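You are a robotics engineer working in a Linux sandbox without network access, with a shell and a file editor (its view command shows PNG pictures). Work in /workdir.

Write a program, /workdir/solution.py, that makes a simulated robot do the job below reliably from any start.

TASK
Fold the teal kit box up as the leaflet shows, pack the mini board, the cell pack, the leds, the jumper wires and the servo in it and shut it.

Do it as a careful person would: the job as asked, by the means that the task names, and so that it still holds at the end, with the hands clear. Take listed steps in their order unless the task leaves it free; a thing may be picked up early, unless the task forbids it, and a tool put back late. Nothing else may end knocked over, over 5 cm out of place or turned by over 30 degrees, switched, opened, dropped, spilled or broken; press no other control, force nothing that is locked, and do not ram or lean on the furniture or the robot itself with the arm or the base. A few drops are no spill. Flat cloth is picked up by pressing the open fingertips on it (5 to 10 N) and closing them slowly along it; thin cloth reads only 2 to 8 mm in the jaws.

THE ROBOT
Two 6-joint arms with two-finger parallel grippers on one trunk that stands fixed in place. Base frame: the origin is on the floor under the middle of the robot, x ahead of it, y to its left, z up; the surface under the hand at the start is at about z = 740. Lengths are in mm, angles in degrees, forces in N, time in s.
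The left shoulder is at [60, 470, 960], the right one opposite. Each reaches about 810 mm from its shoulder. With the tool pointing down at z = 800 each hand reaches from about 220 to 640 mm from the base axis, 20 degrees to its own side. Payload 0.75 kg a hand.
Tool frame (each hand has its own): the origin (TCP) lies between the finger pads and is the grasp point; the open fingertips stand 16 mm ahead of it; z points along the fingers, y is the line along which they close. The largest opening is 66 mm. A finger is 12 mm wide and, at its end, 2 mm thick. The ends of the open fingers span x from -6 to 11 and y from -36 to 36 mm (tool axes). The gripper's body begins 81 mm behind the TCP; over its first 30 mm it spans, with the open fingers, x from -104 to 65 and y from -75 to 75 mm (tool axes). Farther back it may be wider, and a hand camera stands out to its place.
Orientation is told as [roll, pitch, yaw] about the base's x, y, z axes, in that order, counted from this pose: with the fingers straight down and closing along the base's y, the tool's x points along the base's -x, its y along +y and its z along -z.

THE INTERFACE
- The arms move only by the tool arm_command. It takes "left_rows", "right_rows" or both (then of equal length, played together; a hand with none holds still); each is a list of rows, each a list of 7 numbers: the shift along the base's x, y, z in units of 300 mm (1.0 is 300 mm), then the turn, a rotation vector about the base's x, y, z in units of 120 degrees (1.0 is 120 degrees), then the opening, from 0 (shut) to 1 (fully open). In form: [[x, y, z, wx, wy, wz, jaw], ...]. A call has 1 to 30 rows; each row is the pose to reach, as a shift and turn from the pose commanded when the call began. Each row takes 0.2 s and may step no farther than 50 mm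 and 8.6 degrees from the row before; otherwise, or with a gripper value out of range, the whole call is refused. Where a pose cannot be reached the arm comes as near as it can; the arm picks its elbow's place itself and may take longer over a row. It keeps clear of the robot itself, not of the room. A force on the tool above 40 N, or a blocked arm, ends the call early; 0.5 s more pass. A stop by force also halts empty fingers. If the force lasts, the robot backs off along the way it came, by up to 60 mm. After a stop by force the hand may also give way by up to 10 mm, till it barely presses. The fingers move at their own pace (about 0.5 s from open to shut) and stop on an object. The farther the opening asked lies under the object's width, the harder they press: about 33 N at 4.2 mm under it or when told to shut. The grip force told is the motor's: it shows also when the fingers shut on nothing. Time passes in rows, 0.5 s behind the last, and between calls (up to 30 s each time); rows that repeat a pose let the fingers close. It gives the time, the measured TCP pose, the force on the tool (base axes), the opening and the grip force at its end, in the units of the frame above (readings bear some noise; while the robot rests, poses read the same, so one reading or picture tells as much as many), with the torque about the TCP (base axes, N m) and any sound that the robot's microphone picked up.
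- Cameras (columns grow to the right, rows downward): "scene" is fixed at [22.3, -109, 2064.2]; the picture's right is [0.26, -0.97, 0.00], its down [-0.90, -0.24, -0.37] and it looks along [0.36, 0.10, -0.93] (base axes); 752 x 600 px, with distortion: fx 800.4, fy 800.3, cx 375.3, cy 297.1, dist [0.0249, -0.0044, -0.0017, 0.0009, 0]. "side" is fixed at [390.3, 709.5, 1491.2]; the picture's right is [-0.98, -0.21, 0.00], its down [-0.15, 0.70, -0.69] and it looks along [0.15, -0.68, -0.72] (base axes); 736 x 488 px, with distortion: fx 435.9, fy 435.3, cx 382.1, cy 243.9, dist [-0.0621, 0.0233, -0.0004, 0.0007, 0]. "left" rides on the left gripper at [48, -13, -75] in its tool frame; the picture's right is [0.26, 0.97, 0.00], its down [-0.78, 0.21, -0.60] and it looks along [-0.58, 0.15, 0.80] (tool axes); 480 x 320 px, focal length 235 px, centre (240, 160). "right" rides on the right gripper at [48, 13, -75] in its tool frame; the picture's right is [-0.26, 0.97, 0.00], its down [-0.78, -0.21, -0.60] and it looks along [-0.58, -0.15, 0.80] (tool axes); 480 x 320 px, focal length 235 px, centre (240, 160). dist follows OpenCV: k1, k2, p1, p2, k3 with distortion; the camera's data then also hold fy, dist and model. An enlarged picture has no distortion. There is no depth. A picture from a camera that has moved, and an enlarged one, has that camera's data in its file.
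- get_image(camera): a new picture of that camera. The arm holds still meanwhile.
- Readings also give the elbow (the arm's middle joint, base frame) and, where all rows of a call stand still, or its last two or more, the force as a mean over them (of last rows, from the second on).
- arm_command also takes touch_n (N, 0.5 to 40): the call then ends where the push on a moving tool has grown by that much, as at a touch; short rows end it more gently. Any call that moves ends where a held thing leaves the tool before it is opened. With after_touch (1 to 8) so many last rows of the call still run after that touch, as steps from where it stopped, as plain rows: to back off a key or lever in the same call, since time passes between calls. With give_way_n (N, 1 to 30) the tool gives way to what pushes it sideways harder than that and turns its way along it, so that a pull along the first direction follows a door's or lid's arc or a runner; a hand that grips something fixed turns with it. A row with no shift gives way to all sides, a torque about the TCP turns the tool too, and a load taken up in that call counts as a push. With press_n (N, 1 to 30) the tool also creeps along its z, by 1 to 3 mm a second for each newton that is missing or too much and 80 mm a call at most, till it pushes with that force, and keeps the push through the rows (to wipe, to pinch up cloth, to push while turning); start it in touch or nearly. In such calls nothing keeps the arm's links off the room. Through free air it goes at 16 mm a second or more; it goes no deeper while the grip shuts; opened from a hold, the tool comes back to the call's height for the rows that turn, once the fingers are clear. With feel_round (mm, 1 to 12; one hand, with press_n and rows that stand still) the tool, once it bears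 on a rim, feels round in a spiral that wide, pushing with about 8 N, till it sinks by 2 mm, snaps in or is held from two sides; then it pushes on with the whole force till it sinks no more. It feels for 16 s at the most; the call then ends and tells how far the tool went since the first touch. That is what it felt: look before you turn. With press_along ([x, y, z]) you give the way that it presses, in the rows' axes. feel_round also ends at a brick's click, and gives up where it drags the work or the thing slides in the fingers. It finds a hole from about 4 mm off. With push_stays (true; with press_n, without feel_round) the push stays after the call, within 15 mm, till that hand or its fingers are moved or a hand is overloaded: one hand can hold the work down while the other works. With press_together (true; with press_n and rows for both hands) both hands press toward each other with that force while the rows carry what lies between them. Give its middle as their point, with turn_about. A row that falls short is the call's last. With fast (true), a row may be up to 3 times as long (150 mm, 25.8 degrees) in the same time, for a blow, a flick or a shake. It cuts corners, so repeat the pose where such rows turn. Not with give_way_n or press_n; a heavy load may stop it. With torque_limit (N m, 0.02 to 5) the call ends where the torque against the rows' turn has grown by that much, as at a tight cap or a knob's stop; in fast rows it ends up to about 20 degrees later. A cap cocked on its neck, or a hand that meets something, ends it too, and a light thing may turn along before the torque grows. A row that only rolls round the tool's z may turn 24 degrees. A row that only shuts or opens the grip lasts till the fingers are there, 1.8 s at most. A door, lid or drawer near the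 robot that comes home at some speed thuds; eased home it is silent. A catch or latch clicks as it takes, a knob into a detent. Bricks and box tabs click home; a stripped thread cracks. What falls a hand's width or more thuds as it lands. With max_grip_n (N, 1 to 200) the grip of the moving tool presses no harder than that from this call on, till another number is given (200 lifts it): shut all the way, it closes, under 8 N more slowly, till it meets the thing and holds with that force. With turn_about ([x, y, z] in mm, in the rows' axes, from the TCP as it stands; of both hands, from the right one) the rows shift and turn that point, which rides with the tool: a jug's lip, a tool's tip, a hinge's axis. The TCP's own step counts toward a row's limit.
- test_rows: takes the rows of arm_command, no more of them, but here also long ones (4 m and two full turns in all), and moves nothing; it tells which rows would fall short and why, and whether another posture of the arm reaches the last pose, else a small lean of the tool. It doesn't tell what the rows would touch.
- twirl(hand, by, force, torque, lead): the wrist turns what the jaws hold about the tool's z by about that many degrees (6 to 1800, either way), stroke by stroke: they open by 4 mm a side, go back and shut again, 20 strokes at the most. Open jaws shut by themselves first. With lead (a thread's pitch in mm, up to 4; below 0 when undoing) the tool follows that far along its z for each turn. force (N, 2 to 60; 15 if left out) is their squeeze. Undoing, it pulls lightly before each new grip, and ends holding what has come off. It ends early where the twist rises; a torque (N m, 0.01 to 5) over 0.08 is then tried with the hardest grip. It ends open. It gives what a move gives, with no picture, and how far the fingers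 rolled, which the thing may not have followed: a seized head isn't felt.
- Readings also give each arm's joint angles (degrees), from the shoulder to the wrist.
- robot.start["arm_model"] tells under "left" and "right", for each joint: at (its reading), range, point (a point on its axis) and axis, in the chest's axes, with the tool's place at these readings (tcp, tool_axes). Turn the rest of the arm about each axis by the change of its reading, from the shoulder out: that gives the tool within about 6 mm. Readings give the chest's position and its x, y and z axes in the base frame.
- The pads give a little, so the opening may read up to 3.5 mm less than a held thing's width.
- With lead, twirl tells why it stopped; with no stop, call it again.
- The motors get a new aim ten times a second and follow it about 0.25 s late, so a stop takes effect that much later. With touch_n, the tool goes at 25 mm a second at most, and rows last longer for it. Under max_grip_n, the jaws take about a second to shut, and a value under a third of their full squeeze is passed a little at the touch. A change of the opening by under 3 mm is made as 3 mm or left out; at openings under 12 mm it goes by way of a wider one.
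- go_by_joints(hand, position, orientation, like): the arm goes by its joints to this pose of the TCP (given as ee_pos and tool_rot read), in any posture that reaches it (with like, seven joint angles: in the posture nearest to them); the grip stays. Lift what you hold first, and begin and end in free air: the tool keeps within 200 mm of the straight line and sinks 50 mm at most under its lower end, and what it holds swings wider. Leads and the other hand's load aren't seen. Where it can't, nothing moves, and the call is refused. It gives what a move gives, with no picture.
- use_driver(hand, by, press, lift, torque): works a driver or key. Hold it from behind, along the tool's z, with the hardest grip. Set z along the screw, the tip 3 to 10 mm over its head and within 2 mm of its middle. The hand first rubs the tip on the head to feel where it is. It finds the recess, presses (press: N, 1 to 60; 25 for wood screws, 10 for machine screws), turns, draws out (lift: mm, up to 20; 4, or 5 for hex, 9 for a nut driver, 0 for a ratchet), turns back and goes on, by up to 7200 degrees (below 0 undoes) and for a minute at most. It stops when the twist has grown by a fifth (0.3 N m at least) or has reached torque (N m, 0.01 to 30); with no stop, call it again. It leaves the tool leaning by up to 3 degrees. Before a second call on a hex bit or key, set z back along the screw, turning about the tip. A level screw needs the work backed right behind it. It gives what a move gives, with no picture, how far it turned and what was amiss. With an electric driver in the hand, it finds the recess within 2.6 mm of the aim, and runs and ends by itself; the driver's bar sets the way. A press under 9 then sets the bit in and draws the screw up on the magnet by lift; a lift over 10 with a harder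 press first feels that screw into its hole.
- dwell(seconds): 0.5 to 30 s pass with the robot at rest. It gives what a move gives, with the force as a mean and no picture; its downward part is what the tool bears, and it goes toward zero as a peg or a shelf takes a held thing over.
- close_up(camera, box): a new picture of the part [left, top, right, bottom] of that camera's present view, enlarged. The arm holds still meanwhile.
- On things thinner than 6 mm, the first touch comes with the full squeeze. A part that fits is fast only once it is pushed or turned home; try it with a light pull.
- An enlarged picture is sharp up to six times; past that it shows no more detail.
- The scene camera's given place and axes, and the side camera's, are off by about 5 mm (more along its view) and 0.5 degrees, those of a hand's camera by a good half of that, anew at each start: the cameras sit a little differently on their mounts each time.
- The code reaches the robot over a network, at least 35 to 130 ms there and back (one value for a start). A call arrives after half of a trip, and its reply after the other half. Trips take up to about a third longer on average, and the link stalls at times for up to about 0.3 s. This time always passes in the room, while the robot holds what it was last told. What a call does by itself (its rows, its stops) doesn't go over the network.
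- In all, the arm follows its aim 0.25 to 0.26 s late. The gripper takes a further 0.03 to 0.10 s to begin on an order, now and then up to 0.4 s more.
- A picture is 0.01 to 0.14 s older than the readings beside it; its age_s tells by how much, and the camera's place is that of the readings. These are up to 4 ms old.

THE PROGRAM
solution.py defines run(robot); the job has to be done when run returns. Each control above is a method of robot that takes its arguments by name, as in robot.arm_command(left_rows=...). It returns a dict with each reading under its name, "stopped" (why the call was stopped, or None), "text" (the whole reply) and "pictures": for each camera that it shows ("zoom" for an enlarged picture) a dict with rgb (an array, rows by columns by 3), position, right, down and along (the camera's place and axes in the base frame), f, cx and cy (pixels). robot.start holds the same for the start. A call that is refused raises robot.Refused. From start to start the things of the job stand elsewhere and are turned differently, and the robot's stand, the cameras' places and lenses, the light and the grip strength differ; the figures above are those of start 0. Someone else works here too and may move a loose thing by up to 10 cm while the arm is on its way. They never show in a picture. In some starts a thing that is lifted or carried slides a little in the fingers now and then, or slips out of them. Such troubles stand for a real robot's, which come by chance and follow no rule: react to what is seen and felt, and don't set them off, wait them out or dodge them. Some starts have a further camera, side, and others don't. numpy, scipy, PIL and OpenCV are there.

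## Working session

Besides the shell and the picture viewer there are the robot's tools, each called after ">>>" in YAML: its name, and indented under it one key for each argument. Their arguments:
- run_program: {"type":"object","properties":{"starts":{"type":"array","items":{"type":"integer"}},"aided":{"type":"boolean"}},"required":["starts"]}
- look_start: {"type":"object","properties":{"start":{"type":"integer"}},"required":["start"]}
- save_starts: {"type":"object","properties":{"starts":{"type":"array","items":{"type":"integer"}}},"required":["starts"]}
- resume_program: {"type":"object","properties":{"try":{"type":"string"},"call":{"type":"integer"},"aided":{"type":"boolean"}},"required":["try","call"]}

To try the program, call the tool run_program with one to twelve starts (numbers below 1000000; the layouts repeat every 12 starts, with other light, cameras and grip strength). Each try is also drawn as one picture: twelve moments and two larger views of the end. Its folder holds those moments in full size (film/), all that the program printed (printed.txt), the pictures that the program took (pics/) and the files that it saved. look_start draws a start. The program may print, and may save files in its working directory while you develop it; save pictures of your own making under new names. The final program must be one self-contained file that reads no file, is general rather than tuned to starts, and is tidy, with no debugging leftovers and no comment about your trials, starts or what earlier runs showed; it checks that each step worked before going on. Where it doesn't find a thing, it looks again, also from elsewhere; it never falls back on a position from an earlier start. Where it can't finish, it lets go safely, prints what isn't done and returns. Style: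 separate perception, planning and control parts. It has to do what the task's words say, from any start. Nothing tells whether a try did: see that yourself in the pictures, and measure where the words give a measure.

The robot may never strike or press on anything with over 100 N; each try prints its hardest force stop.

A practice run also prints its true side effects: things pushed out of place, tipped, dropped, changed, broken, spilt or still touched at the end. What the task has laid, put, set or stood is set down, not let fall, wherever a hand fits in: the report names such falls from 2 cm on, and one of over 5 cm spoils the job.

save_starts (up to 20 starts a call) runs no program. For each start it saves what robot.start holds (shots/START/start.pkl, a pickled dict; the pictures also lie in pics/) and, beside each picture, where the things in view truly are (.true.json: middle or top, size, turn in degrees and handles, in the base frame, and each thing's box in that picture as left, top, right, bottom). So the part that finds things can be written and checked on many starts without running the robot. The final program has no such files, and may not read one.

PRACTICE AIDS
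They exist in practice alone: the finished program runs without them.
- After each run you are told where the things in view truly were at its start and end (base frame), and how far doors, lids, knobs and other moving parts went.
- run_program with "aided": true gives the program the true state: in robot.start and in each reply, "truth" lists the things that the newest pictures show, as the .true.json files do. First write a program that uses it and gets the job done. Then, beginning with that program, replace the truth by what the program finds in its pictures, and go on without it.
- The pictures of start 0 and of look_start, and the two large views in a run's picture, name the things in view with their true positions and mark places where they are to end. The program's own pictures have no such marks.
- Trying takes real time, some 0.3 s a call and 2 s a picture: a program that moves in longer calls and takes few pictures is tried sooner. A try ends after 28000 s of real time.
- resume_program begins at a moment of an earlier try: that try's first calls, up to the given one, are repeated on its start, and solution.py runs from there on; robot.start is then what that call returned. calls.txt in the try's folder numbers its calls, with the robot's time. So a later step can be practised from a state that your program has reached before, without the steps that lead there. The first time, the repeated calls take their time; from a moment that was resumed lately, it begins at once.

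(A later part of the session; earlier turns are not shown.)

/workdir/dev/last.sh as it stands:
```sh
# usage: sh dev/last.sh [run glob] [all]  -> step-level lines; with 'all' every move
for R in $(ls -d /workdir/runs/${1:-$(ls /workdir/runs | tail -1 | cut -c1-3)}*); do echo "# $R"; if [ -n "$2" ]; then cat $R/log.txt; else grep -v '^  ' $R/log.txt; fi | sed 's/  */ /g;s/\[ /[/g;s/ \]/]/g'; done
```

```bash
cd /workdir && cat src/f_fold.py
```

```text
# ======================================================================== folding

PUSHES = ((9.5, 11), (8, 9.5))      # newtons on a flap's edge, in a first and in a second attempt


class Folder:
    """The hand movements that fold and shut the box. One hand holds it down while the other works."""

    def __init__(self, rig, eyes):
        self.rig, self.eyes = rig, eyes

    @property
    def box(self):
        return self.eyes.box

    def expect(self, folds):
        self.eyes.box = self.box.folded(folds)

    def press(self, hand, u, v, tilt, force, height, level=0.0, look=True):
        """Set the shut fingertips on the card and press. tilt: the lean toward u and v, and the closing azimuth."""
        arm = self.rig.arms[hand]
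        (u, v, _), R = plan_press(arm, self.box, np.array([u, v, level]), tilt, height)
        self.rig.travel(hand, arm.nearest(self.box.at(u, v, height), R), R, 0, height)
        if look:
            self.eyes.see_unmoved()
        spot = self.box.at(u, v, level + low_corner(R))
        self.rig.move(**{hand: Aim(spot + 14 * Z)})
        self.rig.move(speed=30, **{hand: [Aim(spot + 1.5 * Z), Aim(force=-force * Z)]})

    def hold(self, *where, **how):
        """Press the box down, and make sure that it has stayed in its place."""
        self.press(*where, **how)
        self.eyes.see_unmoved()

    def work(self, hand, aims, speed=90, weight=16):
        """Move one hand, while the other, which holds the box, takes up its push."""
        aims = [Aim(force=0).after(aim) if aim.force is None else aim for aim in aims]
        counter = [Aim(force=aim.force * [-0.7, -0.7, 0] - weight * Z) for aim in aims]
        self.rig.move(speed=speed, **{hand: aims, OTHER[hand]: counter})

    def profile(self, v, z, tilt, jaw, push=0.0, lift=0.0, finger=1, forward=0.0):
        """An aim in the box's middle plane, for the finger on the +v (1) or the -v (-1) side.

        The hand leans toward +v by tilt, and exerts push along +v and lift upward.
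        """
        R = lean(self.box, forward, tilt, 90)
        return Aim(self.box.at(0, v, z) - finger * R[:, 1] * jaw / 2, R, jaw, self.box.dir(0, push, lift))

    # ---------------------------------------------------------------- moving the box

    def touch(self, hand):
        """Press lightly on the hand's own end of the blank; gives the joints and the fingertips' true height."""
        box, arm = self.box, self.rig.arms[hand]
        if hand == "left":
            self.press(hand, 0, 200, (-6, 12, 90), 7, 100)
        else:       # in the middle of a flat panel, since a fingertip sticks in a crease
            v = next((v for v, bent in ((-174, max(box["front wall"], box["wall top"])), (-111, box["front wall"]))
                      if bent < 12 and box.at(0, v, 0)[0] > 290), 0)
            self.press(hand, 0, v, (-6, -18, 45 if v else 0), 7, 100)
        return arm.q.copy(), TABLE + CARD + low_corner(arm.R) + 0.5

    def drag(self, path):
        """Slide the blank through some frames under the fingertips of both hands."""
        rig = self.rig
        for hand in HANDS:
            self.touch(hand)
        self.eyes.see_unmoved()
        for frame in path + path[-1:] * 2:
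            if self.box.is_near(frame, 4, 1.5):
                continue
            goals = {h: frame.at(self.box.local(arm.tip)) for h, arm in rig.arms.items()}
            for arm in rig.arms.values():
                arm.adopt()
            rig.move(speed=60, **{h: [Aim(force=unit(goals[h] - arm.tip + 1e-6) * 4.5 - 7 * Z), Aim(goals[h])]
                                  for h, arm in rig.arms.items()})
            for _ in range(2):
                short = {h: (goals[h] - arm.tip) * [1, 1, 0] for h, arm in rig.arms.items()}
                if max(map(np.linalg.norm, short.values())) > 2:
                    rig.move(speed=60, **{h: Aim(arm.aim.tip + 1.2 * short[h]) for h, arm in rig.arms.items()})
            self.eyes.box = self.box.put(frame)
            self.eyes.look()
        for arm in rig.arms.values():
            arm.adopt()
        rig.move(**{h: [Aim(force=0), Aim(arm.tip + 90 * Z)] for h, arm in rig.arms.items()})

    def tow(self, path):
        """Slide the finished tray through some frames by its front wall."""
        rig, arm = self.rig, self.rig.right
        grip = np.array([0, -78, 44])
        R = least_lean(arm, lambda a: lean(self.box, -a, 0, 90), [f.at(grip) for f in [self.box] + path], 6, 20)
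        rig.travel("right", self.box.at(grip) - 50 * R[:, 2], R, 40, 110)
        self.eyes.see_unmoved()
        start = self.box
        rig.move(speed=60, hold=3, right=[Aim(start.at(grip)), Aim(jaw=0, force=-Z)])
        rig.move(speed=60, hold=2, right=[Aim(f.at(grip), f.R @ start.R.T @ R) for f in path])
        self.eyes.box = start.put(path[-1])
        rig.move(hold=2, right=Aim(jaw=36, force=0))
        rig.back_off("right", 50)

    # ---------------------------------------------------------------- flaps

    def lift_edge(self, hand, edge, inward, width, R, push, peak, stiffness):
        """Raise a flap that lies flat: one fingertip pushes on its edge and takes it up by friction.

        The flap then keeps a slant, so that a finger gets under it. Gives whether the finger kept its hold.
        """
        rig, arm = self.rig, self.rig.arms[hand]
        to_middle = R[:, 1] * np.sign(R[:, 1] @ inward) * OPENING / 2 + low_corner(R) * Z
        outside, down = edge - 7 * inward + to_middle, Z
        rig.travel(hand, outside + 10 * Z, R, OPENING, 80)
        rig.move(speed=30, **{hand: Aim(outside - Z, force=-2 * Z)})
        if Plan.read(self.eyes.table.inside, edge) < 8 or (arm.tip - outside)[2] < -4:      # over the table's edge
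            down, level = 0 * Z, outside[2] - 3
            rig.move(speed=30, **{hand: Aim(outside - 3 * Z, force=0)})
        else:
            level = arm.tip[2] - 1.5
        rig.move(speed=30, **{hand: Aim(np.r_[outside[:2], level] + 7 * inward, force=5 * inward - down)})
        arm.adopt()
        rig.move(**{hand: Aim(force=push * inward - down), OTHER[hand]: Aim(force=-0.7 * push * inward - 18 * Z)})
        start, path = arm.tip, []
        for a in np.linspace(0, peak, 11)[1:]:
            along, normal = inward * cos(a) - Z * sin(a), inward * sin(a) + Z * cos(a)
            path.append(Aim(start + width * (inward - along), force=push * along + min(a, 20) * stiffness * normal))
        rig.move(**{hand: path})
        held = (arm.tip - arm.aim.tip) @ inward < 12
        height = max(20, 0.8 * (arm.tip - to_middle - edge)[2])
        rig.move(**{hand: [Aim(arm.aim.tip - 8 * inward, force=0), Aim(edge - 5 * inward + height * Z + to_middle)],
                    OTHER[hand]: Aim(force=-14 * Z)})
        return held

    def fold_over(self, hand, hinge, inward, width, R, top, forces):
        """Take a slanting flap over to the angle top, far past upright, since it springs back by half."""
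        rig, arm = self.rig, self.rig.arms[hand]
        y, lift = R[:, 1] * np.sign(R[:, 1] @ inward), low_corner(R) * Z

        def aim(a, force):
            inset, jaw = np.interp(a, [16, 90, 120], [13, 15, 10]), np.interp(a, [50, 100, 140], [66, 40, 30])
            if a <= 90:
                point = hinge - inward * (1.5 + width * cos(a)) + Z * (width * sin(a) - inset)
                push = inward + 0.3 * cos(a) * Z
            else:
                push = inward * sin(a) + Z * cos(a)
                point = hinge + (width - inset) * (Z * sin(a) - inward * cos(a)) - 1.5 * push
            return Aim(point + y * jaw / 2 + lift, jaw=jaw, force=force * push)

        def felt():
            p = arm.tip - y * arm.aim.jaw / 2 - lift - hinge
            return np.degrees(np.arctan2(p[2], -p @ inward) + np.arcsin(1.5 / np.hypot(p[2], p @ inward)))

        outside = hinge - inward * (width + 6) + y * OPENING / 2 + lift
        rig.move(**{hand: [Aim(outside + 28 * Z, R), Aim(outside), Aim(outside + 6 * inward, force=3 * inward)]})
        self.work(hand, [aim(a, max(3.5, 0.044 * a + 0.8)) for a in np.linspace(16, 138, 14)], 130, 14)
        angle, before = 138, 0
        with contextlib.suppress(Trouble):      # a stop by force means that the flap lies on the card
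            for force in forces:
                if felt() > top - 6 or top - 12 < felt() < before + 1 or np.linalg.norm(arm.force) > 33:
                    break
                angle, before = min(max(felt(), 128) + 10, top), felt()
                self.work(hand, [aim(angle, force)], 130, 14)
        self.work(hand, [aim(a, max(0, (a - 90) * 0.1)) for a in np.linspace(angle - 10, 80, 8)], 130, 14)
        rig.rise(hand, 85)

    def fold_wall(self, s, attempt):
        """Fold up a side wall: s is -1 for the near one and 1 for the far one."""
        hand, name = "left" if s > 0 else "right", f"{SIDE[s]} wall"
        arm, holder, outward = self.rig.arms[hand], OTHER[hand], 5 if s > 0 else 11

        def axes(more):
            return lambda a: lean(self.box, (outward + more) * s, a * s, ACROSS[hand])

        flat = self.box[name] < 25
        if flat:
            self.hold(holder, -32 * s, 46 * s, (0, -32 * s, -90 * s), 18, 85)
            box = self.box
            R = least_lean(arm, axes(0), [box.at(124 * s, 58 * s, 0), box.at(112 * s, 58 * s, 35)])
            for push in PUSHES[attempt % 2]:
                if self.lift_edge(hand, box.at(149.5 * s, 58 * s, 0), box.dir(-s, 0, 0), 58, R, push, 40, 0.27):
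                    break
            self.expect({name: 16, **{f"{SIDE[s]} {end} ear": 0 for end in END.values()}})
        self.hold(holder, -50 * s, -32 * s, (-6 * s, -22 * s, ACROSS[hand]), 16, 30 if flat else 85, look=not flat)
        box = self.box
        R = least_lean(arm, axes(2), [box.at(u * s, 45 * s, z) for u, z in ((124, 0), (124, 40), (40, 45))], 16)
        if not flat:
            self.rig.travel(hand, box.at(124 * s, 45 * s, 75), R, OPENING, 100)
        self.fold_over(hand, box.at(WALL_U * s, 45 * s, 1.5), box.dir(-s, 0, 0), 58, R, 165 + 2 * min(attempt, 2),
                       (11, 14, 17, 20, 23, 26))
        self.expect({name: 87, **{f"{SIDE[s]} {end} ear": -38 for end in END.values()}})

    def fold_wing(self, s, attempt):
        """Fold up a wing of the lid with the left hand."""
        name, arm, outward = f"{SIDE[s]} wing", self.rig.left, 6 if s > 0 else 9

        def axes(more):
            return lambda a: lean(self.box, (outward + more) * s, a, 180)

        self.hold("right", -45 * s, 206, (0, -35, 180 + 90 * s), 18, 85)
        box = self.box
        if box[name] < 25:
            R = least_lean(arm, axes(0), [box.at(112 * s, 218, 0), box.at(100 * s, 218, 35)])
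            for push in PUSHES[attempt % 2]:
                if self.lift_edge("left", box.at(136.8 * s, 218, 0), box.dir(-s, 0, 0), FLAP_WIDTH, R, push, 44, 0.27):
                    break
        R = least_lean(arm, axes(2), [box.at(u * s, 218, z) for u, z in ((112, 0), (112, 40), (40, 45))], 16, 6)
        if box[name] >= 25:
            self.rig.travel("left", box.at(112 * s, 245, 65), R, OPENING, 100)
        self.fold_over("left", box.at(LID_U * s, 245, 1.5), box.dir(-s, 0, 0), FLAP_WIDTH, R, 175 + 2 * min(attempt, 2),
                       (6, 7, 8, 10, 12, 15))
        self.expect({name: 88})

    def fold_ear(self, s, f):
        """Turn an ear in: s tells the side, f the end (-1 front, 1 back)."""
        hand, name = "left" if f > 0 else "right", f"{SIDE[s]} {END[f]} ear"
        rig, arm = self.rig, self.rig.arms[hand]
        self.hold(OTHER[hand], 0, -40 * f, (0, -24 * f, ACROSS[hand]), 16, 100)
        box, slant = self.box, cos(self.box[f"{SIDE[s]} wall"])
        extremes = ((110, 125, 10), (110, 125, 70), (20, 55, 10), (95, 40, 28), (90, 45, 70))
        R = least_lean(arm, lambda a: lean(box, 0, a * f, ACROSS[hand]),
                       [box.at(s * u, f * v, z) for u, v, z in extremes], 20)
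        y = R[:, 1] * np.sign(R[:, 1] @ box.dir(s, 0, 0))

        def aim(a, radius, z, gap, jaw, finger, force=0.0):
            """The outer (1) or inner (-1) finger, a gap behind the ear that stands at the angle a."""
            along, normal = box.dir(-s * sin(a), f * cos(a), 0), box.dir(-s * cos(a), -f * sin(a), 0)
            point = box.at(s * (WALL_U + z * slant), f * EAR_V, z) + radius * along - gap * normal
            return Aim(point - finger * y * (jaw / 2 + 1), R, jaw, force * normal)

        above = aim(42, 42, 28, 16, OPENING, -1).tip - 42 * R[:, 2]
        if box[name] < 35:
            rig.travel(hand, aim(0, 34, 12, 52, OPENING, 1).tip, R, OPENING, 70)
            rig.move(speed=80, **{hand: [
                *(aim(a, 46, 12, np.interp(a, [0, 90], [0, 8]), np.interp(a, [60, 100], [66, 20]), 1, 2 + 0.012 * a)
                  for a in range(-30, 106, 15)),
                *(aim(a, 46, 12, 10, 20, 1) for a in (90, 70, 50)),
                Aim(aim(50, 46, 12, 14, 20, 1).tip - 58 * R[:, 2]), Aim(above, jaw=OPENING)]})
        else:
            rig.travel(hand, above, R, OPENING, 80)
        rig.move(speed=80, **{hand: [Aim(above + 42 * R[:, 2])] + [aim(a, 42, 28, 9, OPENING, -1, 0.06 * (a - 56))
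                                                                   for a in range(60, 121, 15)]})

        def beside_wall(gap, dv=0, dz=0):
            return box.at(s * (WALL_U + 28 * slant - gap), f * (EAR_V - 34 + dv), 28 + dz)

        rig.move(speed=40, hold=2, **{hand: [Aim(beside_wall(10), jaw=44, force=0), Aim(beside_wall(4), jaw=12)]})
        rig.move(speed=80, **{hand: [Aim(beside_wall(16), jaw=56), Aim(beside_wall(16, 20, 46)),
                                     Aim(beside_wall(12, 70, 50))]})
        self.expect({name: 88})

    # ---------------------------------------------------------------- the front wall

    def front(self, v, z, tilt, jaw, push=0.0, lift=0.0):
        """An aim for the right hand's outer finger at the front wall; the hand leans outward by tilt."""
        return self.profile(v, z, -tilt, jaw, push, lift, -1, -14 * np.clip(1 - tilt / 35, 0, 1))

    def crease_wall_top(self, attempt):
        """Bend the inner wall up on the wall's top, while the front wall is held flat."""
        self.hold("left", 0, -103, (0, 38, 180), 16, 130)
        box = self.box
        for push in PUSHES[attempt % 2]:
            if self.lift_edge("right", box.at(0, -INNER_END, 0), box.dir(0, 1, 0), 60, lean(box, 0, -12, 90),
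                              push - 0.5, 58, 0.2):
                break
        path = [(-222, 40, 35, 0), (-212, 4.5, 35, 0), (-196, 4.5, 35, 0, 3)]
        path += [(-142 - 47 * cos(a) - 2 * sin(a), 4 + 47 * sin(a) - 2 * cos(a), 35, 0, 3 * sin(a), 3 * cos(a))
                 for a in range(15, 131, 15)]
        self.work("right", [self.front(*p) for p in path + [(-150, 70, 35, 0), (-195, 85, 45, 0)]])
        self.rig.back_off("left", 70)
        self.expect({"wall top": 50})

    def square_walls(self, sides, attempt):
        """Nudge side walls upright, so that the inner wall goes down between them."""
        self.hold("left", 0, 42, (0, 24, 180), 16, 100)
        box = self.box
        R = lean(box, -10, -20, 180)
        for s in sides:
            def beside(gap, dv=0, dz=0):
                return box.at(s * (WALL_U - OPENING / 2 + gap), -35 + dv, 44 + dz)

            wide = 14 + WALL_WIDTH * cos(box[f"{SIDE[s]} wall"])
            self.rig.travel("right", beside(wide, -10, 45), R, OPENING, 100)
            self.rig.move(right=Aim(beside(wide)))
            self.rig.move(speed=40, right=Aim(beside(-2), force=box.dir(-(2 + min(attempt, 2)) * s, 0, 0)))
            self.rig.move(right=[Aim(beside(14), force=0), Aim(beside(14, -10, 56))])
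            self.expect({f"{SIDE[s]} wall": 88})

    def fold_front(self, attempt):
        """Raise the front wall, roll the inner wall over the ears, and press its tabs into their slots."""
        def on_wall(a, radius):
            return -WALL_V - radius * cos(a) - 2.5 * sin(a), 1.5 + radius * sin(a) - 2.5 * cos(a)

        def astride(inner, outer, *force):
            dv, dz = np.subtract(inner, outer)
            return self.front(*outer, np.degrees(np.arctan2(dz, dv)), np.hypot(dv, dz), *force)

        self.hold("left", 0, 42, (0, 24, 180), 16, 100)
        start = self.front(-205, 50, 55, 66)
        self.rig.travel("right", start.tip, start.R, OPENING, 130)
        if self.box["front wall"] < 80:
            self.rig.clicks = 0
        if self.box["wall top"] + self.box["inner wall"] < 75:
            path = [(-185, 14, 55, 66), (-165, 6, 55, 66), (-138, 6, 55, 66, 3)]
            path += [(*on_wall(a, 57), 55, 66, 3, 2 * cos(a)) for a in (10, 20, 30)]
            path += [(*on_wall(a, 55), 94 - a, 66, 4 * sin(a), 2 * cos(a)) for a in (45, 60, 75, 88)]
            path += [(*on_wall(75, 57), 12, 66), (-112, 112, 12, 66), (-165, 125, 30, 30)]
            self.work("right", [self.front(*p) for p in path])
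            self.expect({"front wall": 45, "wall top": 50})
            self.work("right", [astride((-150, 130), (-180, 105)), astride((-150, 90), (-180, 62)),
                                astride((-123, 87), (-160, 52), 2)])
            for step in (((-93, 93), (-133, 53), 2, -1), ((-69, 91), (-109, 51), 2, -1)):
                self.work("right", [astride(*step)])
        else:       # the inner wall is bent over already, so only the front wall is there to push on
            self.work("right", [self.front(-160, 18, 60, 66)]
                      + [self.front(*on_wall(a, 40), 58, 66, 3 * sin(a), 2 * cos(a)) for a in (25, 45, 60, 75)])
        for step in (((-46, 83), (-84, 42), 4, -1), ((-38, 66), (-82, 40), 4, -3), ((-37, 52), (-82, 36), 3, -4),
                     ((-41, 38), (-82, 30), 2, -4), ((-52, 24), (-82, 22), 2, -3)):
            self.work("right", [astride(*step)])
        self.expect({"front wall": 90, "wall top": 90, "inner wall": 90})
        home = any(self.pinch_inner_wall(roll) for roll in (8, 8, 10, 12, 14))
        self.work("right", [self.front(-88, 22, 0, 24), self.front(-88, 85, 0, 24)])
        if not home:
            raise Trouble("the inner wall does not get to its slots")
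        for u in (0, -45, 45):
            if self.rig.clicks < 2:
                self.press_wall_top(u, 16 + 3 * min(attempt, 2))

    def pinch_inner_wall(self, roll):
        """Pinch the inner wall against the front wall, rolling the hand to lift its tabs; whether it lies close."""
        for pinch in ([(-80, 21, 3 - roll, 26, 4)] * 2, [(-79, 21, 3 - roll, 12, 4), (-79, 21, 3 - roll, 7, 4)],
                      [(-79, 21, 0, 7, 6)], [(-79, 21, roll - 3, 7, 8)], [(-79, 21, roll, 7, 8)],
                      [(-81, 22, 3, 5, 4), (-81, 22, -2, 5, 4)], [(-86, 22, 0, 22), (-86, 19, 0, 22)],
                      [(-81, 19, 0, 6)] * 3):
            self.work("right", [self.front(*p) for p in pinch])
        return self.rig.right.width < 10.5

    def press_wall_top(self, u, force):
        """Press the wall's top level, with the fingertips' ends across it."""
        over, top = self.box.at(u, -78, 85), self.box.at(u, -78, WALL_TOP)
        self.rig.move(speed=60, hold=2, right=[Aim(over, lean(self.box, -12, 0, 0), 0), Aim(top + 2 * Z),
                                               Aim(top, force=-force * Z)])
        self.rig.move(right=[Aim(force=0), Aim(over)])

    # ---------------------------------------------------------------- the lid

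    def crease_tuck(self, attempt):
        self.hold("right", 0, 215, (0, -35, 270), 16, 90)
        box = self.box
        for push in PUSHES[attempt % 2]:
            if self.lift_edge("left", box.at(0, TUCK_V + FLAP_WIDTH, 0), box.dir(0, -1, 0), FLAP_WIDTH,
                              lean(box, 0, 12, 90), push, 50, 0.27):
                break
        path = [(362, 40, 35, 0), (352, 4.5, 35, 0), (337, 4.5, 35, 0, -3)]
        path += [(TUCK_V + 38 * cos(a) + 3.5 * sin(a), 1.5 + 38 * sin(a) - 2 * cos(a), 35, 0, -4 * sin(a), 4 * cos(a))
                 for a in range(15, 106, 15)]
        self.work("left", [self.profile(*p) for p in path + [(315, 45, 35, 0), (360, 60, 45, 0)]])
        self.rig.back_off("right", 70)
        self.expect({"tuck": 50})

    def fold_back_wall(self):
        """Take the back wall upright by the lid; it then springs part of the way back."""
        def on_lid(a, radius):
            return WALL_V + radius * cos(a) + 2.5 * sin(a), 1.5 + radius * sin(a) - 2.5 * cos(a)

        self.hold("right", 0, 0, (0, -24, 0), 16, 110)
        start = self.profile(355, 50, 55, 66)
        self.rig.travel("left", start.tip, start.R, OPENING, 130)
        path = [(335, 9, 55, 66), (304, 9, 55, 66), *((*on_lid(a, 219), 55, 66, 0, 1) for a in (6, 12, 20, 32)),
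                (*on_lid(18, 225), 55, 66), (310, 6.5, 55, 66), (275, 6.5, 55, 66),
                *((*on_lid(a, 192), 55, 66, -1, 1) for a in (10, 20, 30, 42, 55)),
                *((*on_lid(a, 197), 48, 66, -1) for a in (68, 80, 98)), (*on_lid(75, 197), 50, 66),
                *((*on_lid(a, radius), 55, 66) for a, radius in ((55, 195), (35, 200), (30, 290)))]
        self.work("left", [self.profile(*p) for p in path])
        self.expect({"back wall": 31, "lid": 0})

    def shut_lid(self):
        """Bring the lid over with the left hand, guide the tuck in with the right, and press the lid home."""
        rig = self.rig

        def on_lid(back, lid, radius, gap=2.0):
            """A point (v, z) behind the lid, with the back wall and the lid at these folds."""
            a = back + lid
            return np.array([WALL_V + WALL_WIDTH * cos(back) + radius * cos(a) + gap * sin(a),
                             1.5 + WALL_WIDTH * sin(back) + radius * sin(a) - gap * cos(a)])

        def behind(point, tilt, *force):
            """The shut fingers at a point, leaning no more than keeps the gripper off the table."""
            steepest = np.degrees(np.arccos(max((22 - point[1]) / 116, -1))) - 39
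            return self.profile(*point, min(tilt, steepest), 0, *force)

        def straddle(lid, weight):
            """One finger on the lid, the other behind the back wall, so that the box cannot slide away."""
            point = on_lid(90, lid, 55)
            return self.profile(*point, np.degrees(np.arccos((85 - point[0]) / 65)), 65, -1, -weight, -1)

        def at_tuck(lid, slope, radius, force):
            along, normal = np.array([-sin(slope), cos(slope)]), np.array([-cos(slope), -sin(slope)])
            point = on_lid(90, lid, LID_LENGTH, 0) + radius * along - 2 * normal
            return Aim(self.box.at(0, *point), force=self.box.dir(0, *(force * normal)))

        self.hold("right", 0, -82, (0, -40, 0), 14, 110, level=WALL_TOP - 4)      # across the crease, not along it
        box = self.box
        back, lid = box["back wall"], box["lid"]
        if lid < 20:
            first = np.maximum(on_lid(back, lid, 125, 30), [0, 25])
            path = [behind(first + [85, 0], 70), behind(first, 70)]
            path += [behind(on_lid(a, lid, 130), np.interp(a, [40, 85], [70, 47]), -1)
                     for a in np.linspace(back, 90, 7)]
            path += [behind(on_lid(90, 5, 100, 3.5), 45, -1), behind(on_lid(90, 15, 70, 3.5), 45, -2),
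                     self.profile(*on_lid(90, 35, 55), 42, 30, -3, -1, -1)]
        else:
            path = [behind(on_lid(back, lid, 30, 60), 45)]
            path += [behind(on_lid(a, min(lid, 45), 30), 45, -3) for a in np.linspace(back, 90, 4)]
        rig.travel("left", path[0].tip, path[0].R, 0, 220)
        rig.move(speed=90, left=path[1:] + [self.profile(*on_lid(90, 48, 55), 40, 64, -3, -3, -1)])
        self.expect({"back wall": 90, "lid": 48})
        rig.right.adopt()
        rig.move(right=[Aim(force=0), Aim(box.at(0, -105, 88)), Aim(box.at(0, -135, 135)),
                        Aim(R=lean(box, 0, -40, 90))])
        rig.move(speed=60, left=straddle(62, 3))
        rig.move(speed=60, hold=1, right=[at_tuck(62, slope, 38, force)
                                          for slope, force in ((105, 0), (130, 2), (150, 4), (168, 5))])
        for lid, slope, radius in ((66, 174, 37), (70, 178, 36), (75, 179, 33)):
            rig.move(speed=40, left=straddle(lid, 3), right=at_tuck(lid, slope, radius, 5))
        rig.move(right=[Aim(box.at(0, -100, 85), force=0), Aim(box.at(0, -110, 130))])
        rig.move(speed=40, left=straddle(82, 4))
        rig.move(right=[Aim(box.at(0, -55, 120)), Aim(box.at(0, -55, 85))])
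        rig.move(speed=30, hold=1, left=straddle(90, 2), right=[Aim(box.at(0, -60, 63)), Aim(force=-8 * Z)])
        rig.back_off("right", 60)
        rig.back_off("left", 70)
        self.expect({"back wall": 89, "lid": 92, "tuck": 87})
```

```bash
cd /workdir && cat src/e_control.py src/h_job.py
```

```text
# ======================================================================== control

DEAD_BAND = np.array([0.29, 0.68, 0.47, 0.2, 0.15, 0.3])      # joint friction, degrees
STIFFNESS = np.array([85, 200, 180, 45, 150, 10.0])           # N m per radian
SAG = np.array([[0, 0, 0], [1.0, 0.3, 0.5], [0, 0.3, 0.9], [0, 0, 0], [0, 0, 0], [0, 0, 0]])
ROW_TIME = 0.2
PARKING = {"left": np.array([300, 560, 1000.0]), "right": np.array([300, -540, 1000.0])}


class Aim:
    """A way point: fingertips' middle, tool axes, opening (mm) and the force to exert (N).

    What is left out stays as it was.
    """

    def __init__(self, tip=None, R=None, jaw=None, force=None):
        self.tip = None if tip is None else np.asarray(tip, float)
        self.R = R
        self.jaw = jaw
        self.force = None if force is None else np.zeros(3) + force

    def after(self, last):
        return Aim(*(getattr(last, k) if getattr(self, k) is None else getattr(self, k)
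                     for k in ("tip", "R", "jaw", "force")))

    def toward(self, other, share):
        return Aim(self.tip + share * (other.tip - self.tip),
                   turn(share * rotvec(other.R @ self.R.T)) @ self.R,
                   self.jaw + share * (other.jaw - self.jaw),
                   self.force + share * (other.force - self.force))


class Arm:
    """One arm: its latest readings, what is wanted of it and what it was last told."""

    def __init__(self, name, reading):
        self.name = name
        self.model = ArmModel(name)
        self.read(reading)
        self.drag = np.zeros(6)
        self.told = self.model.chain.forward(self.q)
        self.aim = Aim(jaw=OPENING, force=0)
        self.adopt()

    def read(self, reading):
        self.q = np.delete(reading[self.name + "_joint angles"], 2)
        self.width = reading[self.name + "_width"]
        self.force = np.array(reading[self.name + "_ft_force"])
        self.read_pose = np.array(reading[self.name + "_ee_pos"]), from_rpy(reading[self.name + "_tool_rot"])

    @property
    def tip(self):
        return self.model.tip(self.q)[0]

    @property
    def R(self):
        return self.model.tip(self.q)[1]

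    def adopt(self):
        """Take the place where the hand has got to as the one wanted."""
        self.aim = Aim(self.tip, self.R).after(self.aim)
        self.wanted = self.q.copy()

    def can_reach(self, tip, R, spare=8.0):
        q, left = self.model.joints(tip, R)
        return left > spare and joint_margin(q) > 4 and abs(q[4]) > 6

    def nearest(self, tip, R):
        """The nearest point toward the shoulder that the hand can get to."""
        for _ in range(30):
            if self.model.joints(tip, R)[1] > 8:
                break
            tip = tip + 8 * unit((self.model.chain.shoulder - tip + HAND_LENGTH * R[:, 2]) * [1, 1, 0])
        return tip

    def follow(self, aims, near=None):
        """The joints after going straight through these way points; None if the wrist would have to turn over."""
        last, q = aims[0], self.model.joints(aims[0].tip, aims[0].R, near)[0]
        for aim in aims[1:]:
            aim = aim.after(last)
            for share in np.linspace(0.1, 1, 10):
                step = last.toward(aim, share)
                new, spare = self.model.joints(step.tip, step.R, q)
                if spare < 3 or joint_margin(new) < 3 or abs(new[4]) < 8 or np.abs(new - q).max() > 40:
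                    return None
                q = new
            last = aim
        return q

    def setpoint(self, q, drag, force):
        """The pose to command so that the soft joints come to q, moving against friction."""
        J, levers = self.model.chain.statics(q)
        lead = DEAD_BAND * drag - SAG @ levers + np.degrees(J.T @ force / STIFFNESS)
        return self.model.chain.forward(q + lead)

    def rows(self, aims):
        """For each aim: the pose to command, the aim itself, its joints and their direction of travel."""
        rows, q, drag = [], self.wanted, self.drag
        for aim in aims:
            new, spare = self.model.joints(aim.tip, aim.R, q)
            if spare < 1 or joint_margin(new) < 1:
                raise Trouble(f"the {self.name} hand cannot reach {np.round(aim.tip)}")
            drag, q = np.clip(drag + (new - q) / 0.1, -1, 1), new
            rows.append((self.setpoint(q, drag, aim.force), aim, q, drag))
        return rows


class Rig:
    """The robot's controls, in true coordinates."""

    def __init__(self, robot):
        self.robot = robot
        self.arms = {h: Arm(h, robot.start) for h in HANDS}
        self.left, self.right = self.arms["left"], self.arms["right"]
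        self.clicks = 0

    def call(self, control, **arguments):
        try:
            reply = getattr(self.robot, control)(**arguments)
        except self.robot.Refused as refusal:
            raise Trouble(f"{control} was refused: {refusal}") from None
        if "left_ee_pos" in reply:
            for arm in self.arms.values():
                arm.read(reply)
        self.clicks += str(reply.get("heard")).count("click")
        return reply

    def bulk(self):
        """Balls (middle, radius) that hold both arms."""
        balls = []
        for arm in self.arms.values():
            elbow, wrist, R, _ = arm.model.chain.links(arm.q)
            for a, b in ((arm.model.chain.shoulder, elbow), (elbow, wrist)):
                balls += [(a + (b - a) * share, 85) for share in np.linspace(0, 1, 6)]
            balls += [(arm.tip - back * R[:, 2], radius) for back, radius in ((30, 70), (120, 140))]
        return balls

    def hand_view(self, hand):
        """A picture by a hand's camera, with the joints and the camera's given mount."""
        arm = self.arms[hand]
        view = View(self.call("get_image", camera=hand)["pictures"][hand])
        p, R = arm.read_pose
        mount = (view.place - p) @ R, R.T @ view.axes
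        view.place, view.axes = arm.model.camera(arm.q, mount)
        return view, arm.q.copy(), mount

    def _halted(self, hands):
        """After a stop, the commanded pose is the one from which the arm sags to where it is."""
        for arm in (self.arms[h] for h in hands):
            arm.told = arm.setpoint(arm.q, np.zeros(6), np.zeros(3))
            arm.aim = Aim(force=0).after(arm.aim)
            arm.adopt()

    def jump(self, hand, tip, R, near=None):
        """Go by the joints through free air; this also makes the commanded pose known."""
        arm = self.arms[hand]
        q, _ = arm.model.joints(tip, R, near)
        pose = arm.model.chain.forward(q)
        reply = self.call("go_by_joints", hand=hand, position=pose[0].tolist(), orientation=to_rpy(pose[1]).tolist(),
                          like=np.insert(q, 2, 0).tolist())
        if reply["stopped"]:
            self._halted([hand])
            raise Trouble(reply["stopped"])
        arm.told, arm.drag, arm.aim = pose, np.zeros(6), Aim(force=0).after(arm.aim)
        arm.adopt()

    def move(self, speed=130.0, spin=35.0, hold=0, **paths):
        """Lead one or both hands through way points, given as left=... and right=..., in step."""
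        paths = {h: p if isinstance(p, list) else [p] for h, p in paths.items()}
        fine = {h: [] for h in paths}
        last = {h: self.arms[h].aim for h in paths}
        for i in range(max(map(len, paths.values()))):
            goal = {h: p[min(i, len(p) - 1)].after(last[h]) for h, p in paths.items()}
            need = max(max(np.linalg.norm(goal[h].tip - last[h].tip) / speed,
                           np.linalg.norm(rotvec(goal[h].R @ last[h].R.T)) / spin,
                           np.linalg.norm(goal[h].force - last[h].force) / 20) for h in paths)
            n = max(1, int(np.ceil(need / ROW_TIME - 1e-6)))
            for h in paths:
                fine[h] += [last[h].toward(goal[h], k / n) for k in range(1, n + 1)]
            last = goal
        rows = {h: self.arms[h].rows(fine[h] + fine[h][-1:] * hold) for h in paths}
        while any(rows.values()):
            rows = self._within_limits(rows)
            done = self._send({h: r[:30] for h, r in rows.items()})
            rows = {h: r[done:] for h, r in rows.items()}

    def _within_limits(self, rows):
        """Split rows that step farther than the interface allows."""
        out = {h: [] for h in rows}
        before = {h: self.arms[h].told for h in rows}
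        for step in zip(*rows.values()):
            shifts = {h: (r[0][0] - before[h][0], rotvec(r[0][1] @ before[h][1].T)) for h, r in zip(rows, step)}
            n = 1 + int(max(max(np.linalg.norm(d) / 47, np.linalg.norm(w) / 8.3) for d, w in shifts.values()))
            for h, row in zip(rows, step):
                (p, R), (d, w) = before[h], shifts[h]
                out[h] += [((p + d * k / n, turn(w * k / n) @ R),) + row[1:] for k in range(1, n + 1)]
                before[h] = row[0]
        return out

    def _send(self, rows):
        """Play rows; gives how many of them were done."""
        arguments = {}
        for h, part in rows.items():
            p0, R0 = self.arms[h].told
            arguments[h + "_rows"] = [
                np.r_[(p - p0) / 300, rotvec(R @ R0.T) / 120, np.clip(aim.jaw / OPENING, 0, 1)].tolist()
                for (p, R), aim, _, _ in part]
        reply = self.call("arm_command", **arguments)
        stopped = reply["stopped"] or ""
        row = re.search(r"row (\d+)", stopped)
        done = min(int(row[1]) if row else 30, len(next(iter(rows.values()))))
        for h, part in rows.items():
            arm = self.arms[h]
            arm.told, arm.aim, arm.wanted, arm.drag = part[done - 1]
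        if "left the tool" in stopped:       # also comes when a fold gives way between the fingers
            for arm in (self.arms[h] for h in rows):
                arm.told = arm.setpoint(arm.q, np.zeros(6), np.zeros(3))
            return max(done - 1, 1)
        if stopped or "out of reach" in reply["text"]:
            self._halted(rows)
            raise Trouble(stopped or "a pose was out of reach")
        return done

    def rise(self, hand, height):
        """Stop pushing and go up to at least this height over the table."""
        arm = self.arms[hand]
        if arm.aim.force.any():
            arm.adopt()
            self.move(**{hand: Aim(force=0)})
        if arm.aim.tip[2] < TABLE + height - 5:
            self.move(**{hand: Aim(arm.nearest(np.r_[arm.aim.tip[:2], TABLE + height], arm.aim.R))})

    def back_off(self, hand, distance):
        """Stop pushing and draw the fingers back along themselves."""
        arm = self.arms[hand]
        arm.adopt()
        self.move(**{hand: [Aim(force=0), Aim(arm.tip - distance * arm.R[:, 2])]})

    def travel(self, hand, tip, R, jaw, height, near=None):
        """Go up to a height, across, and down to a pose, in the usual posture or else the one near given joints."""
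        arm = self.arms[hand]
        self.rise(hand, height)
        over = Aim(arm.nearest(np.r_[tip[:2], max(tip[2], TABLE + height)], R), R, jaw)
        posture, reached = arm.model.joints(over.tip, R, near)[0], arm.follow([arm.aim, over], arm.wanted)
        if reached is None or np.abs(reached - posture).max() > 1:
            self.rise(hand, 170)
            self.jump(hand, arm.nearest(np.r_[tip[:2], max(over.tip[2], TABLE + 190)], R), R, posture)
        self.move(speed=200, spin=40, **{hand: [over, Aim(tip)]})

    def park(self, *hands):
        """Take hands up and aside, out of the scene camera's way."""
        for hand in hands:
            if np.linalg.norm(self.arms[hand].tip - PARKING[hand]) > 40:
                self.rise(hand, 170)
                self.jump(hand, PARKING[hand], DOWN)

# ======================================================================== the job

# Hand poses over the blank for calibrating an arm: u, v, height, the fingers' slant along u and v, their roll.
CALIBRATION_POSES = [(-40, 90, 130, 0, 0.2, -60), (-60, 60, 110, 0.3, 0.6, -80), (40, 60, 120, 0.5, 0.3, -50),
                     (60, 20, 110, 0.1, 0.9, -20), (-20, 40, 140, -0.3, 0.8, 0), (-80, 0, 120, -0.2, 0.3, 20),
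                     (0, 20, 130, 0.4, 0.5, 50), (60, 40, 110, 0.6, 0.6, 80), (-60, -20, 110, 0.2, 1, 30),
                     (0, 0, 100, 0, 0.6, -30)]
MOST_TRIES = 6
EARS = {f"{SIDE[s]} {END[f]} ear": (s, f) for f in (1, -1) for s in SIDE}
WALL_DOUBTS = [{f"{side} wall": angles(72, 96)} for side in SIDE.values()]
FRONT_DOUBTS = [{"front wall": angles(0, 90, 15), "wall top": (50, 90), "inner wall": (0, 30, 60, 90)},
                {"front wall": angles(0, 93, 3)}]
LID_DOUBTS = [{"back wall": angles(0, 90, 6), "lid": (0, 15, 30, 45, 60, 75, 91)},
              {"back wall": angles(0, 91)}, {"lid": angles(-3, 93)}]
TUCK_DOUBT = {"tuck": angles(0, 90)}


class Step:
    """A piece of work: what it is called, how it is done, and the folds that it may change."""

    def __init__(self, name, action, doubts=()):
        self.name, self.action, self.doubts = name, action, doubts


class Job:
    """Decides from what is seen which step comes next, and repeats those that did not work."""

    def __init__(self, robot):
        self.rig = Rig(robot)
        self.eyes = Eyes(self.rig)
        self.folder, self.packer = Folder(self.rig, self.eyes), Packer(self.rig, self.eyes)
        self.tries, self.passed = collections.Counter(), set()
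        self.table, self.stations = None, {}
        self.to_do = [("folding the tray", self.next_for_tray), ("folding the lid", self.next_for_lid),
                      ("packing", self.next_for_packing), ("shutting the lid", self.next_for_shutting)]

    @property
    def box(self):
        return self.eyes.box

    def prepare(self):
        """Find the things, and learn from pictures of the blank where the hands truly are."""
        self.rig.park(*HANDS)
        self.eyes.find_blank()
        for hand in HANDS:
            if not any(self.calibrate(hand) for _ in range(3)):
                raise Trouble(f"the {hand} hand's camera does not find the blank")
        self.eyes.survey()
        offset = np.mean([arm.model.errors[6:8] for arm in self.rig.arms.values()], 0)
        self.table = self.eyes.table
        self.stations = plan_stations(self.table, self.box, offset)

    def calibrate(self, hand):
        arm, box, side, shots = self.rig.arms[hand], self.box, 1 if hand == "left" else -1, []
        for u, v, z, slant_u, slant_v, roll in CALIBRATION_POSES:
            R = tool_axes([slant_u, -side * slant_v, -1], about_z(side * (roll - 55)) @ Y)
            tips = (box.at(u, v * side, z) + np.array([-0.5, 0.7 * side, 0]) * back for back in range(0, 200, 15))
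            tip = next((p for p in tips if can_work_at(arm, p, R, 15)), None)
            if tip is not None:
                with contextlib.suppress(Trouble):      # a picture from short of the pose serves as well
                    self.rig.move(speed=200, spin=40, **{hand: Aim(tip, R, OPENING)})
                shots.append((*self.rig.hand_view(hand), box))
        self.rig.park(hand)
        if not self.eyes.look().is_near(box, 1.5, 0.5):
            return False
        agreeing, miss = calibrate_arm(arm.model, shots)
        if agreeing < 300 or miss > 0.8:
            arm.model.errors[:] = 0
            return False
        arm.adopt()
        try:
            touch = self.folder.touch(hand)
        except Trouble:
            touch = None
        self.rig.park(hand)
        if touch:
            calibrate_arm(arm.model, shots, [touch])
            arm.adopt()
        self.eyes.look()
        return bool(touch)

    def work(self):
        while self.to_do:
            step = self.to_do[0][1]()
            if step:
                self.take(step)
            else:
                self.to_do.pop(0)

    def take(self, step):
        if self.tries[step.name] >= MOST_TRIES:
            raise Trouble(f"could not {step.name}")
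        try:
            step.action()
        except Trouble as trouble:
            print(f"{step.name}: {trouble}")
            self.let_go()
        self.tries[step.name] += 1
        self.rig.park(*HANDS)
        self.eyes.look(*step.doubts)

    def let_go(self):
        """Loosen any grip and draw back the hands that are at work, the one that holds the box down last."""
        for arm in sorted(self.rig.arms.values(), key=lambda arm: -arm.tip[2]):
            with contextlib.suppress(Trouble):
                arm.adopt()
                if 3 < arm.width < OPENING - 3:
                    self.rig.move(hold=2, **{arm.name: Aim(jaw=min(OPENING, arm.width + 16), force=0)})
                if arm.tip[2] < TABLE + 200:
                    self.rig.back_off(arm.name, 70)

    def at_station(self, station, step):
        """The step, or first what brings the box to the station for it and makes room there."""
        goal, eyes, moving = self.stations[station], self.eyes, f"move the box for the {station}"
        slack = 0.5 if self.tries[step.name] >= 2 and self.tries[moving] < 4 else 1
        there = self.box.is_near(goal, 14 * slack, 3.5 * slack)
        there = there and (has_foothold(self.table, self.box, station) or self.tries[moving] > 2)
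        eyes.survey()
        if not there:
            self.packer.search()
        path = [self.box] if there else plan_drag(eyes.table, self.box, goal)
        zone = work_zone(self.box, path, self.stations, station)
        for name, packet in sorted(eyes.packets.items(), key=lambda item: item[1].origin[0]):
            in_the_way = Plan.read(zone, packet.footprint(-8 if there else 0)).any()
            if in_the_way and not is_stowed(self.box, packet, -10) and self.tries[f"put the {name} aside"] < 5:
                return Step(f"put the {name} aside", lambda: self.packer.put_aside(name, zone))
        move = self.folder.tow if self.front_stands() else self.folder.drag
        return step if there else Step(moving, lambda: move(path))

    def stands(self, panel, least):
        """Whether a panel is folded far enough. One that has passed before may since have been pushed back a little."""
        if self.box[panel] < (min(least, 68) if panel in self.passed else least):
            return False
        self.passed.add(panel)
        return True

    def front_stands(self):
        """Whether the front wall is upright, which it stays only while the inner wall is hooked over the ears."""
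        return self.box["front wall"] > 80

    def next_for_tray(self):
        box, folder, tries = self.box, self.folder, self.tries
        if self.front_stands():
            folder.expect({"wall top": 90, "inner wall": 90})
            n = tries["seat the tabs"]
            step = Step("seat the tabs", lambda: folder.fold_front(n + 1), FRONT_DOUBTS + WALL_DOUBTS)
            return None if self.rig.clicks >= 2 or n >= 2 else self.at_station("front", step)
        for s, side in SIDE.items():
            wall = f"{side} wall"
            ears = [ear for ear in EARS if ear.startswith(side)]
            n = tries[f"fold the {wall}"]
            if not self.stands(wall, 85.5 - n):
                doubts = [{wall: angles(0, 99)}, *({ear: angles(-60, 15, 3)} for ear in ears)]
                return self.at_station(wall, Step(f"fold the {wall}", lambda: folder.fold_wall(s, n), doubts))
        for ear, (s, f) in EARS.items():
            if box[ear] < 78 and (f > 0 or box["front wall"] < 20):
                doubts = WALL_DOUBTS + [{ear: angles(-60, 111)}]
                return self.at_station("front", Step(f"fold the {ear}", lambda: folder.fold_ear(s, f), doubts))
        n = tries["square the walls"]
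        leaning = [s for s, side in SIDE.items() if box[f"{side} wall"] < 86 - n]
        if leaning:
            step = Step("square the walls", lambda: folder.square_walls(leaning, n), WALL_DOUBTS)
            return self.at_station("front", step)
        if box["front wall"] < 20 and not self.stands("wall top", 35):
            n = tries["crease the wall's top"]
            return self.at_station("front", Step("crease the wall's top", lambda: folder.crease_wall_top(n),
                                                 [{"wall top": angles(0, 75), "inner wall": (0,)}]))
        n = tries["fold the front wall"]
        step = Step("fold the front wall", lambda: folder.fold_front(n), FRONT_DOUBTS + WALL_DOUBTS)
        return self.at_station("front", step)

    def next_for_lid(self):
        box, folder, tries = self.box, self.folder, self.tries
        if box["back wall"] > 15:
            return None
        for s, side in SIDE.items():
            wing = f"{side} wing"
            n = tries[f"fold the {wing}"]
            if not self.stands(wing, 86.5 - n):
                step = Step(f"fold the {wing}", lambda: folder.fold_wing(s, n), [{wing: angles(0, 105)}])
                return self.at_station(wing if wing in LID_STATIONS else "lid", step)
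        if box["tuck"] < 38:
            n = tries["crease the tuck"]
            return self.at_station("lid", Step("crease the tuck", lambda: folder.crease_tuck(n), [TUCK_DOUBT]))
        return self.at_station("lid", Step("fold the back wall", folder.fold_back_wall, LID_DOUBTS))

    def next_for_packing(self):
        eyes, shoulder = self.eyes, self.rig.right.model.chain.shoulder
        eyes.survey()
        self.packer.search()
        effort = {name: np.linalg.norm(packet.origin - shoulder) + 100 * self.tries[f"pack the {name}"]
                  for name, packet in eyes.packets.items() if not is_stowed(self.box, packet)}
        if effort:
            name = min(effort, key=effort.get)
            step = Step(f"pack the {name}", lambda: self.packer.stow(name))
            return step if self.box.is_near(self.stations["lid"], 25, 10) else self.at_station("lid", step)
        for name in PACKETS:
            if name not in eyes.packets:
                return Step(f"find the {name}", lambda: None)
        return None

    def next_for_shutting(self):
        if self.box["back wall"] > 82 and self.box["lid"] > 82:
            return None
        step = Step("shut the lid", self.folder.shut_lid, LID_DOUBTS + [TUCK_DOUBT])
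        return step if self.box.is_near(self.stations["lid"], 25, 10) else self.at_station("lid", step)


def run(robot):
    job = Job(robot)
    try:
        job.prepare()
        job.work()
        print("The kit box is folded, packed and shut.")
    except Exception as trouble:
        job.let_go()
        with contextlib.suppress(Trouble):
            job.rig.park(*HANDS)
        print(f"Stopped: {trouble}. Not done: {', '.join(name for name, _ in job.to_do)}.")
```

```bash
cd /workdir && sh dev/last.sh 064_start301 all | awk '/shut the lid/{f=1} f' | head -0; sh dev/last.sh 064_start305 all | awk '/shut the lid/{f=1} f' | cut -c1-200; sh dev/last.sh 064_start300 | sed -n '1,200p' | grep -n -i -E 'wing|tuck|back wall|cal |stations' | cut -c1-200; ls runs/064_start300 runs/064_start300/pics | tail -30
```

```text
== 596 shut the lid (sim 903 real 508)
 597 press:24 R -1,-82,109 e -1,-0,-1 F -4,-2,1 | 
 598 look [408.5 -135.6] 0.2 q0.71 err [-0.8 -1.2 -0.4] LID=1(12)
 599 press:28 R -1,-82,73 e -1,-0,-2 F 1,-1,2 | 
 600 press:29 R -1,-81,62 e -1,1,0 F 2,-1,23 | box(402,-124,0 y0 t0) 
 601 look [408.8 -135.] 0.3 q0.70 err [-0.5 -1.6 -0.3] nfe=86(91) ffe=87(91) LID=1(12)
 602 shut_lid:412 L 0,347,54 e 0,3,-2 F -4,0,4 | LID=-1 
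 603 shut_lid:413 L -2,62,79 e -2,-4,2 F -3,5,4 | nbe=90 BW=90 LID=50 
 604 shut_lid:416 R 2,-136,135 e 2,-1,-0 F 5,0,-2 | 
 605 shut_lid:418 L -2,59,64 e -2,-0,-3 F -6,6,3 | LID=66 
 606 shut_lid:419 R 3,-67,93 e 3,-3,-1 F -3,-9,5 | BW=86 LID=75 TK=87 
 607 shut_lid:422 L 0,63,62 e 0,4,-3 F -9,12,6 R 3,-68,84 e 3,-4,-1 F -0,-7,4 | box(403,-122,0 y-1 t0) 
 608 shut_lid:422 L 0,61,59 e 0,3,-4 F -6,10,4 R 1,-66,75 e 1,-1,-1 F 1,-3,2 | LID=80 TK=94 
 609 shut_lid:422 L 0,60,55 e 0,3,-4 F -5,10,4 R -1,-67,65 e -1,2,-1 F 1,-3,3 | LID=85 TK=92 
 610 shut_lid:423 R -2,-110,128 e -2,0,-2 F -1,1,-4 | 
 611 shut_lid:424 L 1,59,50 e 1,3,-4 F -6,9,4 | BW=88 LID=92 
 612 shut_lid:425 R -0,-55,82 e -0,-0,-3 F 2,-0,1 | TK=88 
 613 shut_lid:426 L 1,57,47 e 1,1,-0 F -6,9,4 | nbe=92 BW=90 fbe=92 TK=86 
 614 shut_lid:427 R -1,-101,104 e -1,-1,-2 F 5,3,-2 | LID=94 
 615 shut_lid:428 L 1,89,106 e 0,2,-5 F 6,-8,-1 | nbe=90 BW=88 fbe=90 TK=84 
 616 take:100 L 1,89,165 e -0,2,-5 F -0,1,-4 | 
 618 take:100 R -0,-100,169 e 0,-1,-1 F -1,0,-3 | 
622 look [409.4 -132.] -0.8 q0.52 err [-0.8 0.4 -0.5] BW=90(88) LID=92(94) TK=68(84)
DONE 622 sim 948 real 535 {'NW': 90, 'nfe': 90, 'FW': 90, 'WT': 89, 'nbe': 90, 'IW': 91, 'BW': 88, 'FAR': 89, 'ffe': 90, 'LID': 94, 'nwg': 89, 'fbe': 90, 'fwg': 89, 'TK': 84}
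2:cal dz 2.5 10 1003 0.36 [0.1 0.3 0.2 0.2 3.2 -1.1 17. -1.3 2.8 -0.5 0.3 -0. -0.8 0.6 -3.4 0.1 0. 0. -0.2 -0.3] 1
3:cal dz -2.7 10 1137 0.19 [-0.4 -0.6 0.2 0.3 -0.3 2.6 -0.1 -1.3 -0.7 -0.4 -0.3 -0.1 5.5 3.2 -4.7 -0.3 -0.4 0.1 -0.1 0.7] 3
4:stations [(433, 14), (393, 11), (393, 9), (403, -136), (403, -136)] cam [0.1 -0.1 -0.1] off [5.4 -6.1 -0.6] found 5 edge [np.float64(296.0), np.float64(296.0)]
29:== 406 move the box for the near wing (sim 610 real 340)
30:== 417 fold the near wing (sim 626 real 348)
32:== 443 fold the far wing (sim 668 real 368)
34:== 468 crease the tuck (sim 708 real 389)
36:== 489 fold the back wall (sim 742 real 403)
656_right.json
656_right.png
657_zoom.json
657_zoom.png
660_zoom.json
660_zoom.png
661_scene.json
661_scene.png
662_zoom.json
662_zoom.png
664_zoom.json
664_zoom.png
667_zoom.json
667_zoom.png
686_zoom.json
686_zoom.png
687_scene.json
687_scene.png
688_zoom.json
688_zoom.png
689_scene.json
689_scene.png
690_zoom.json
690_zoom.png
691_scene.json
691_scene.png
692_zoom.json
692_zoom.png
693_scene.json
693_scene.png
```

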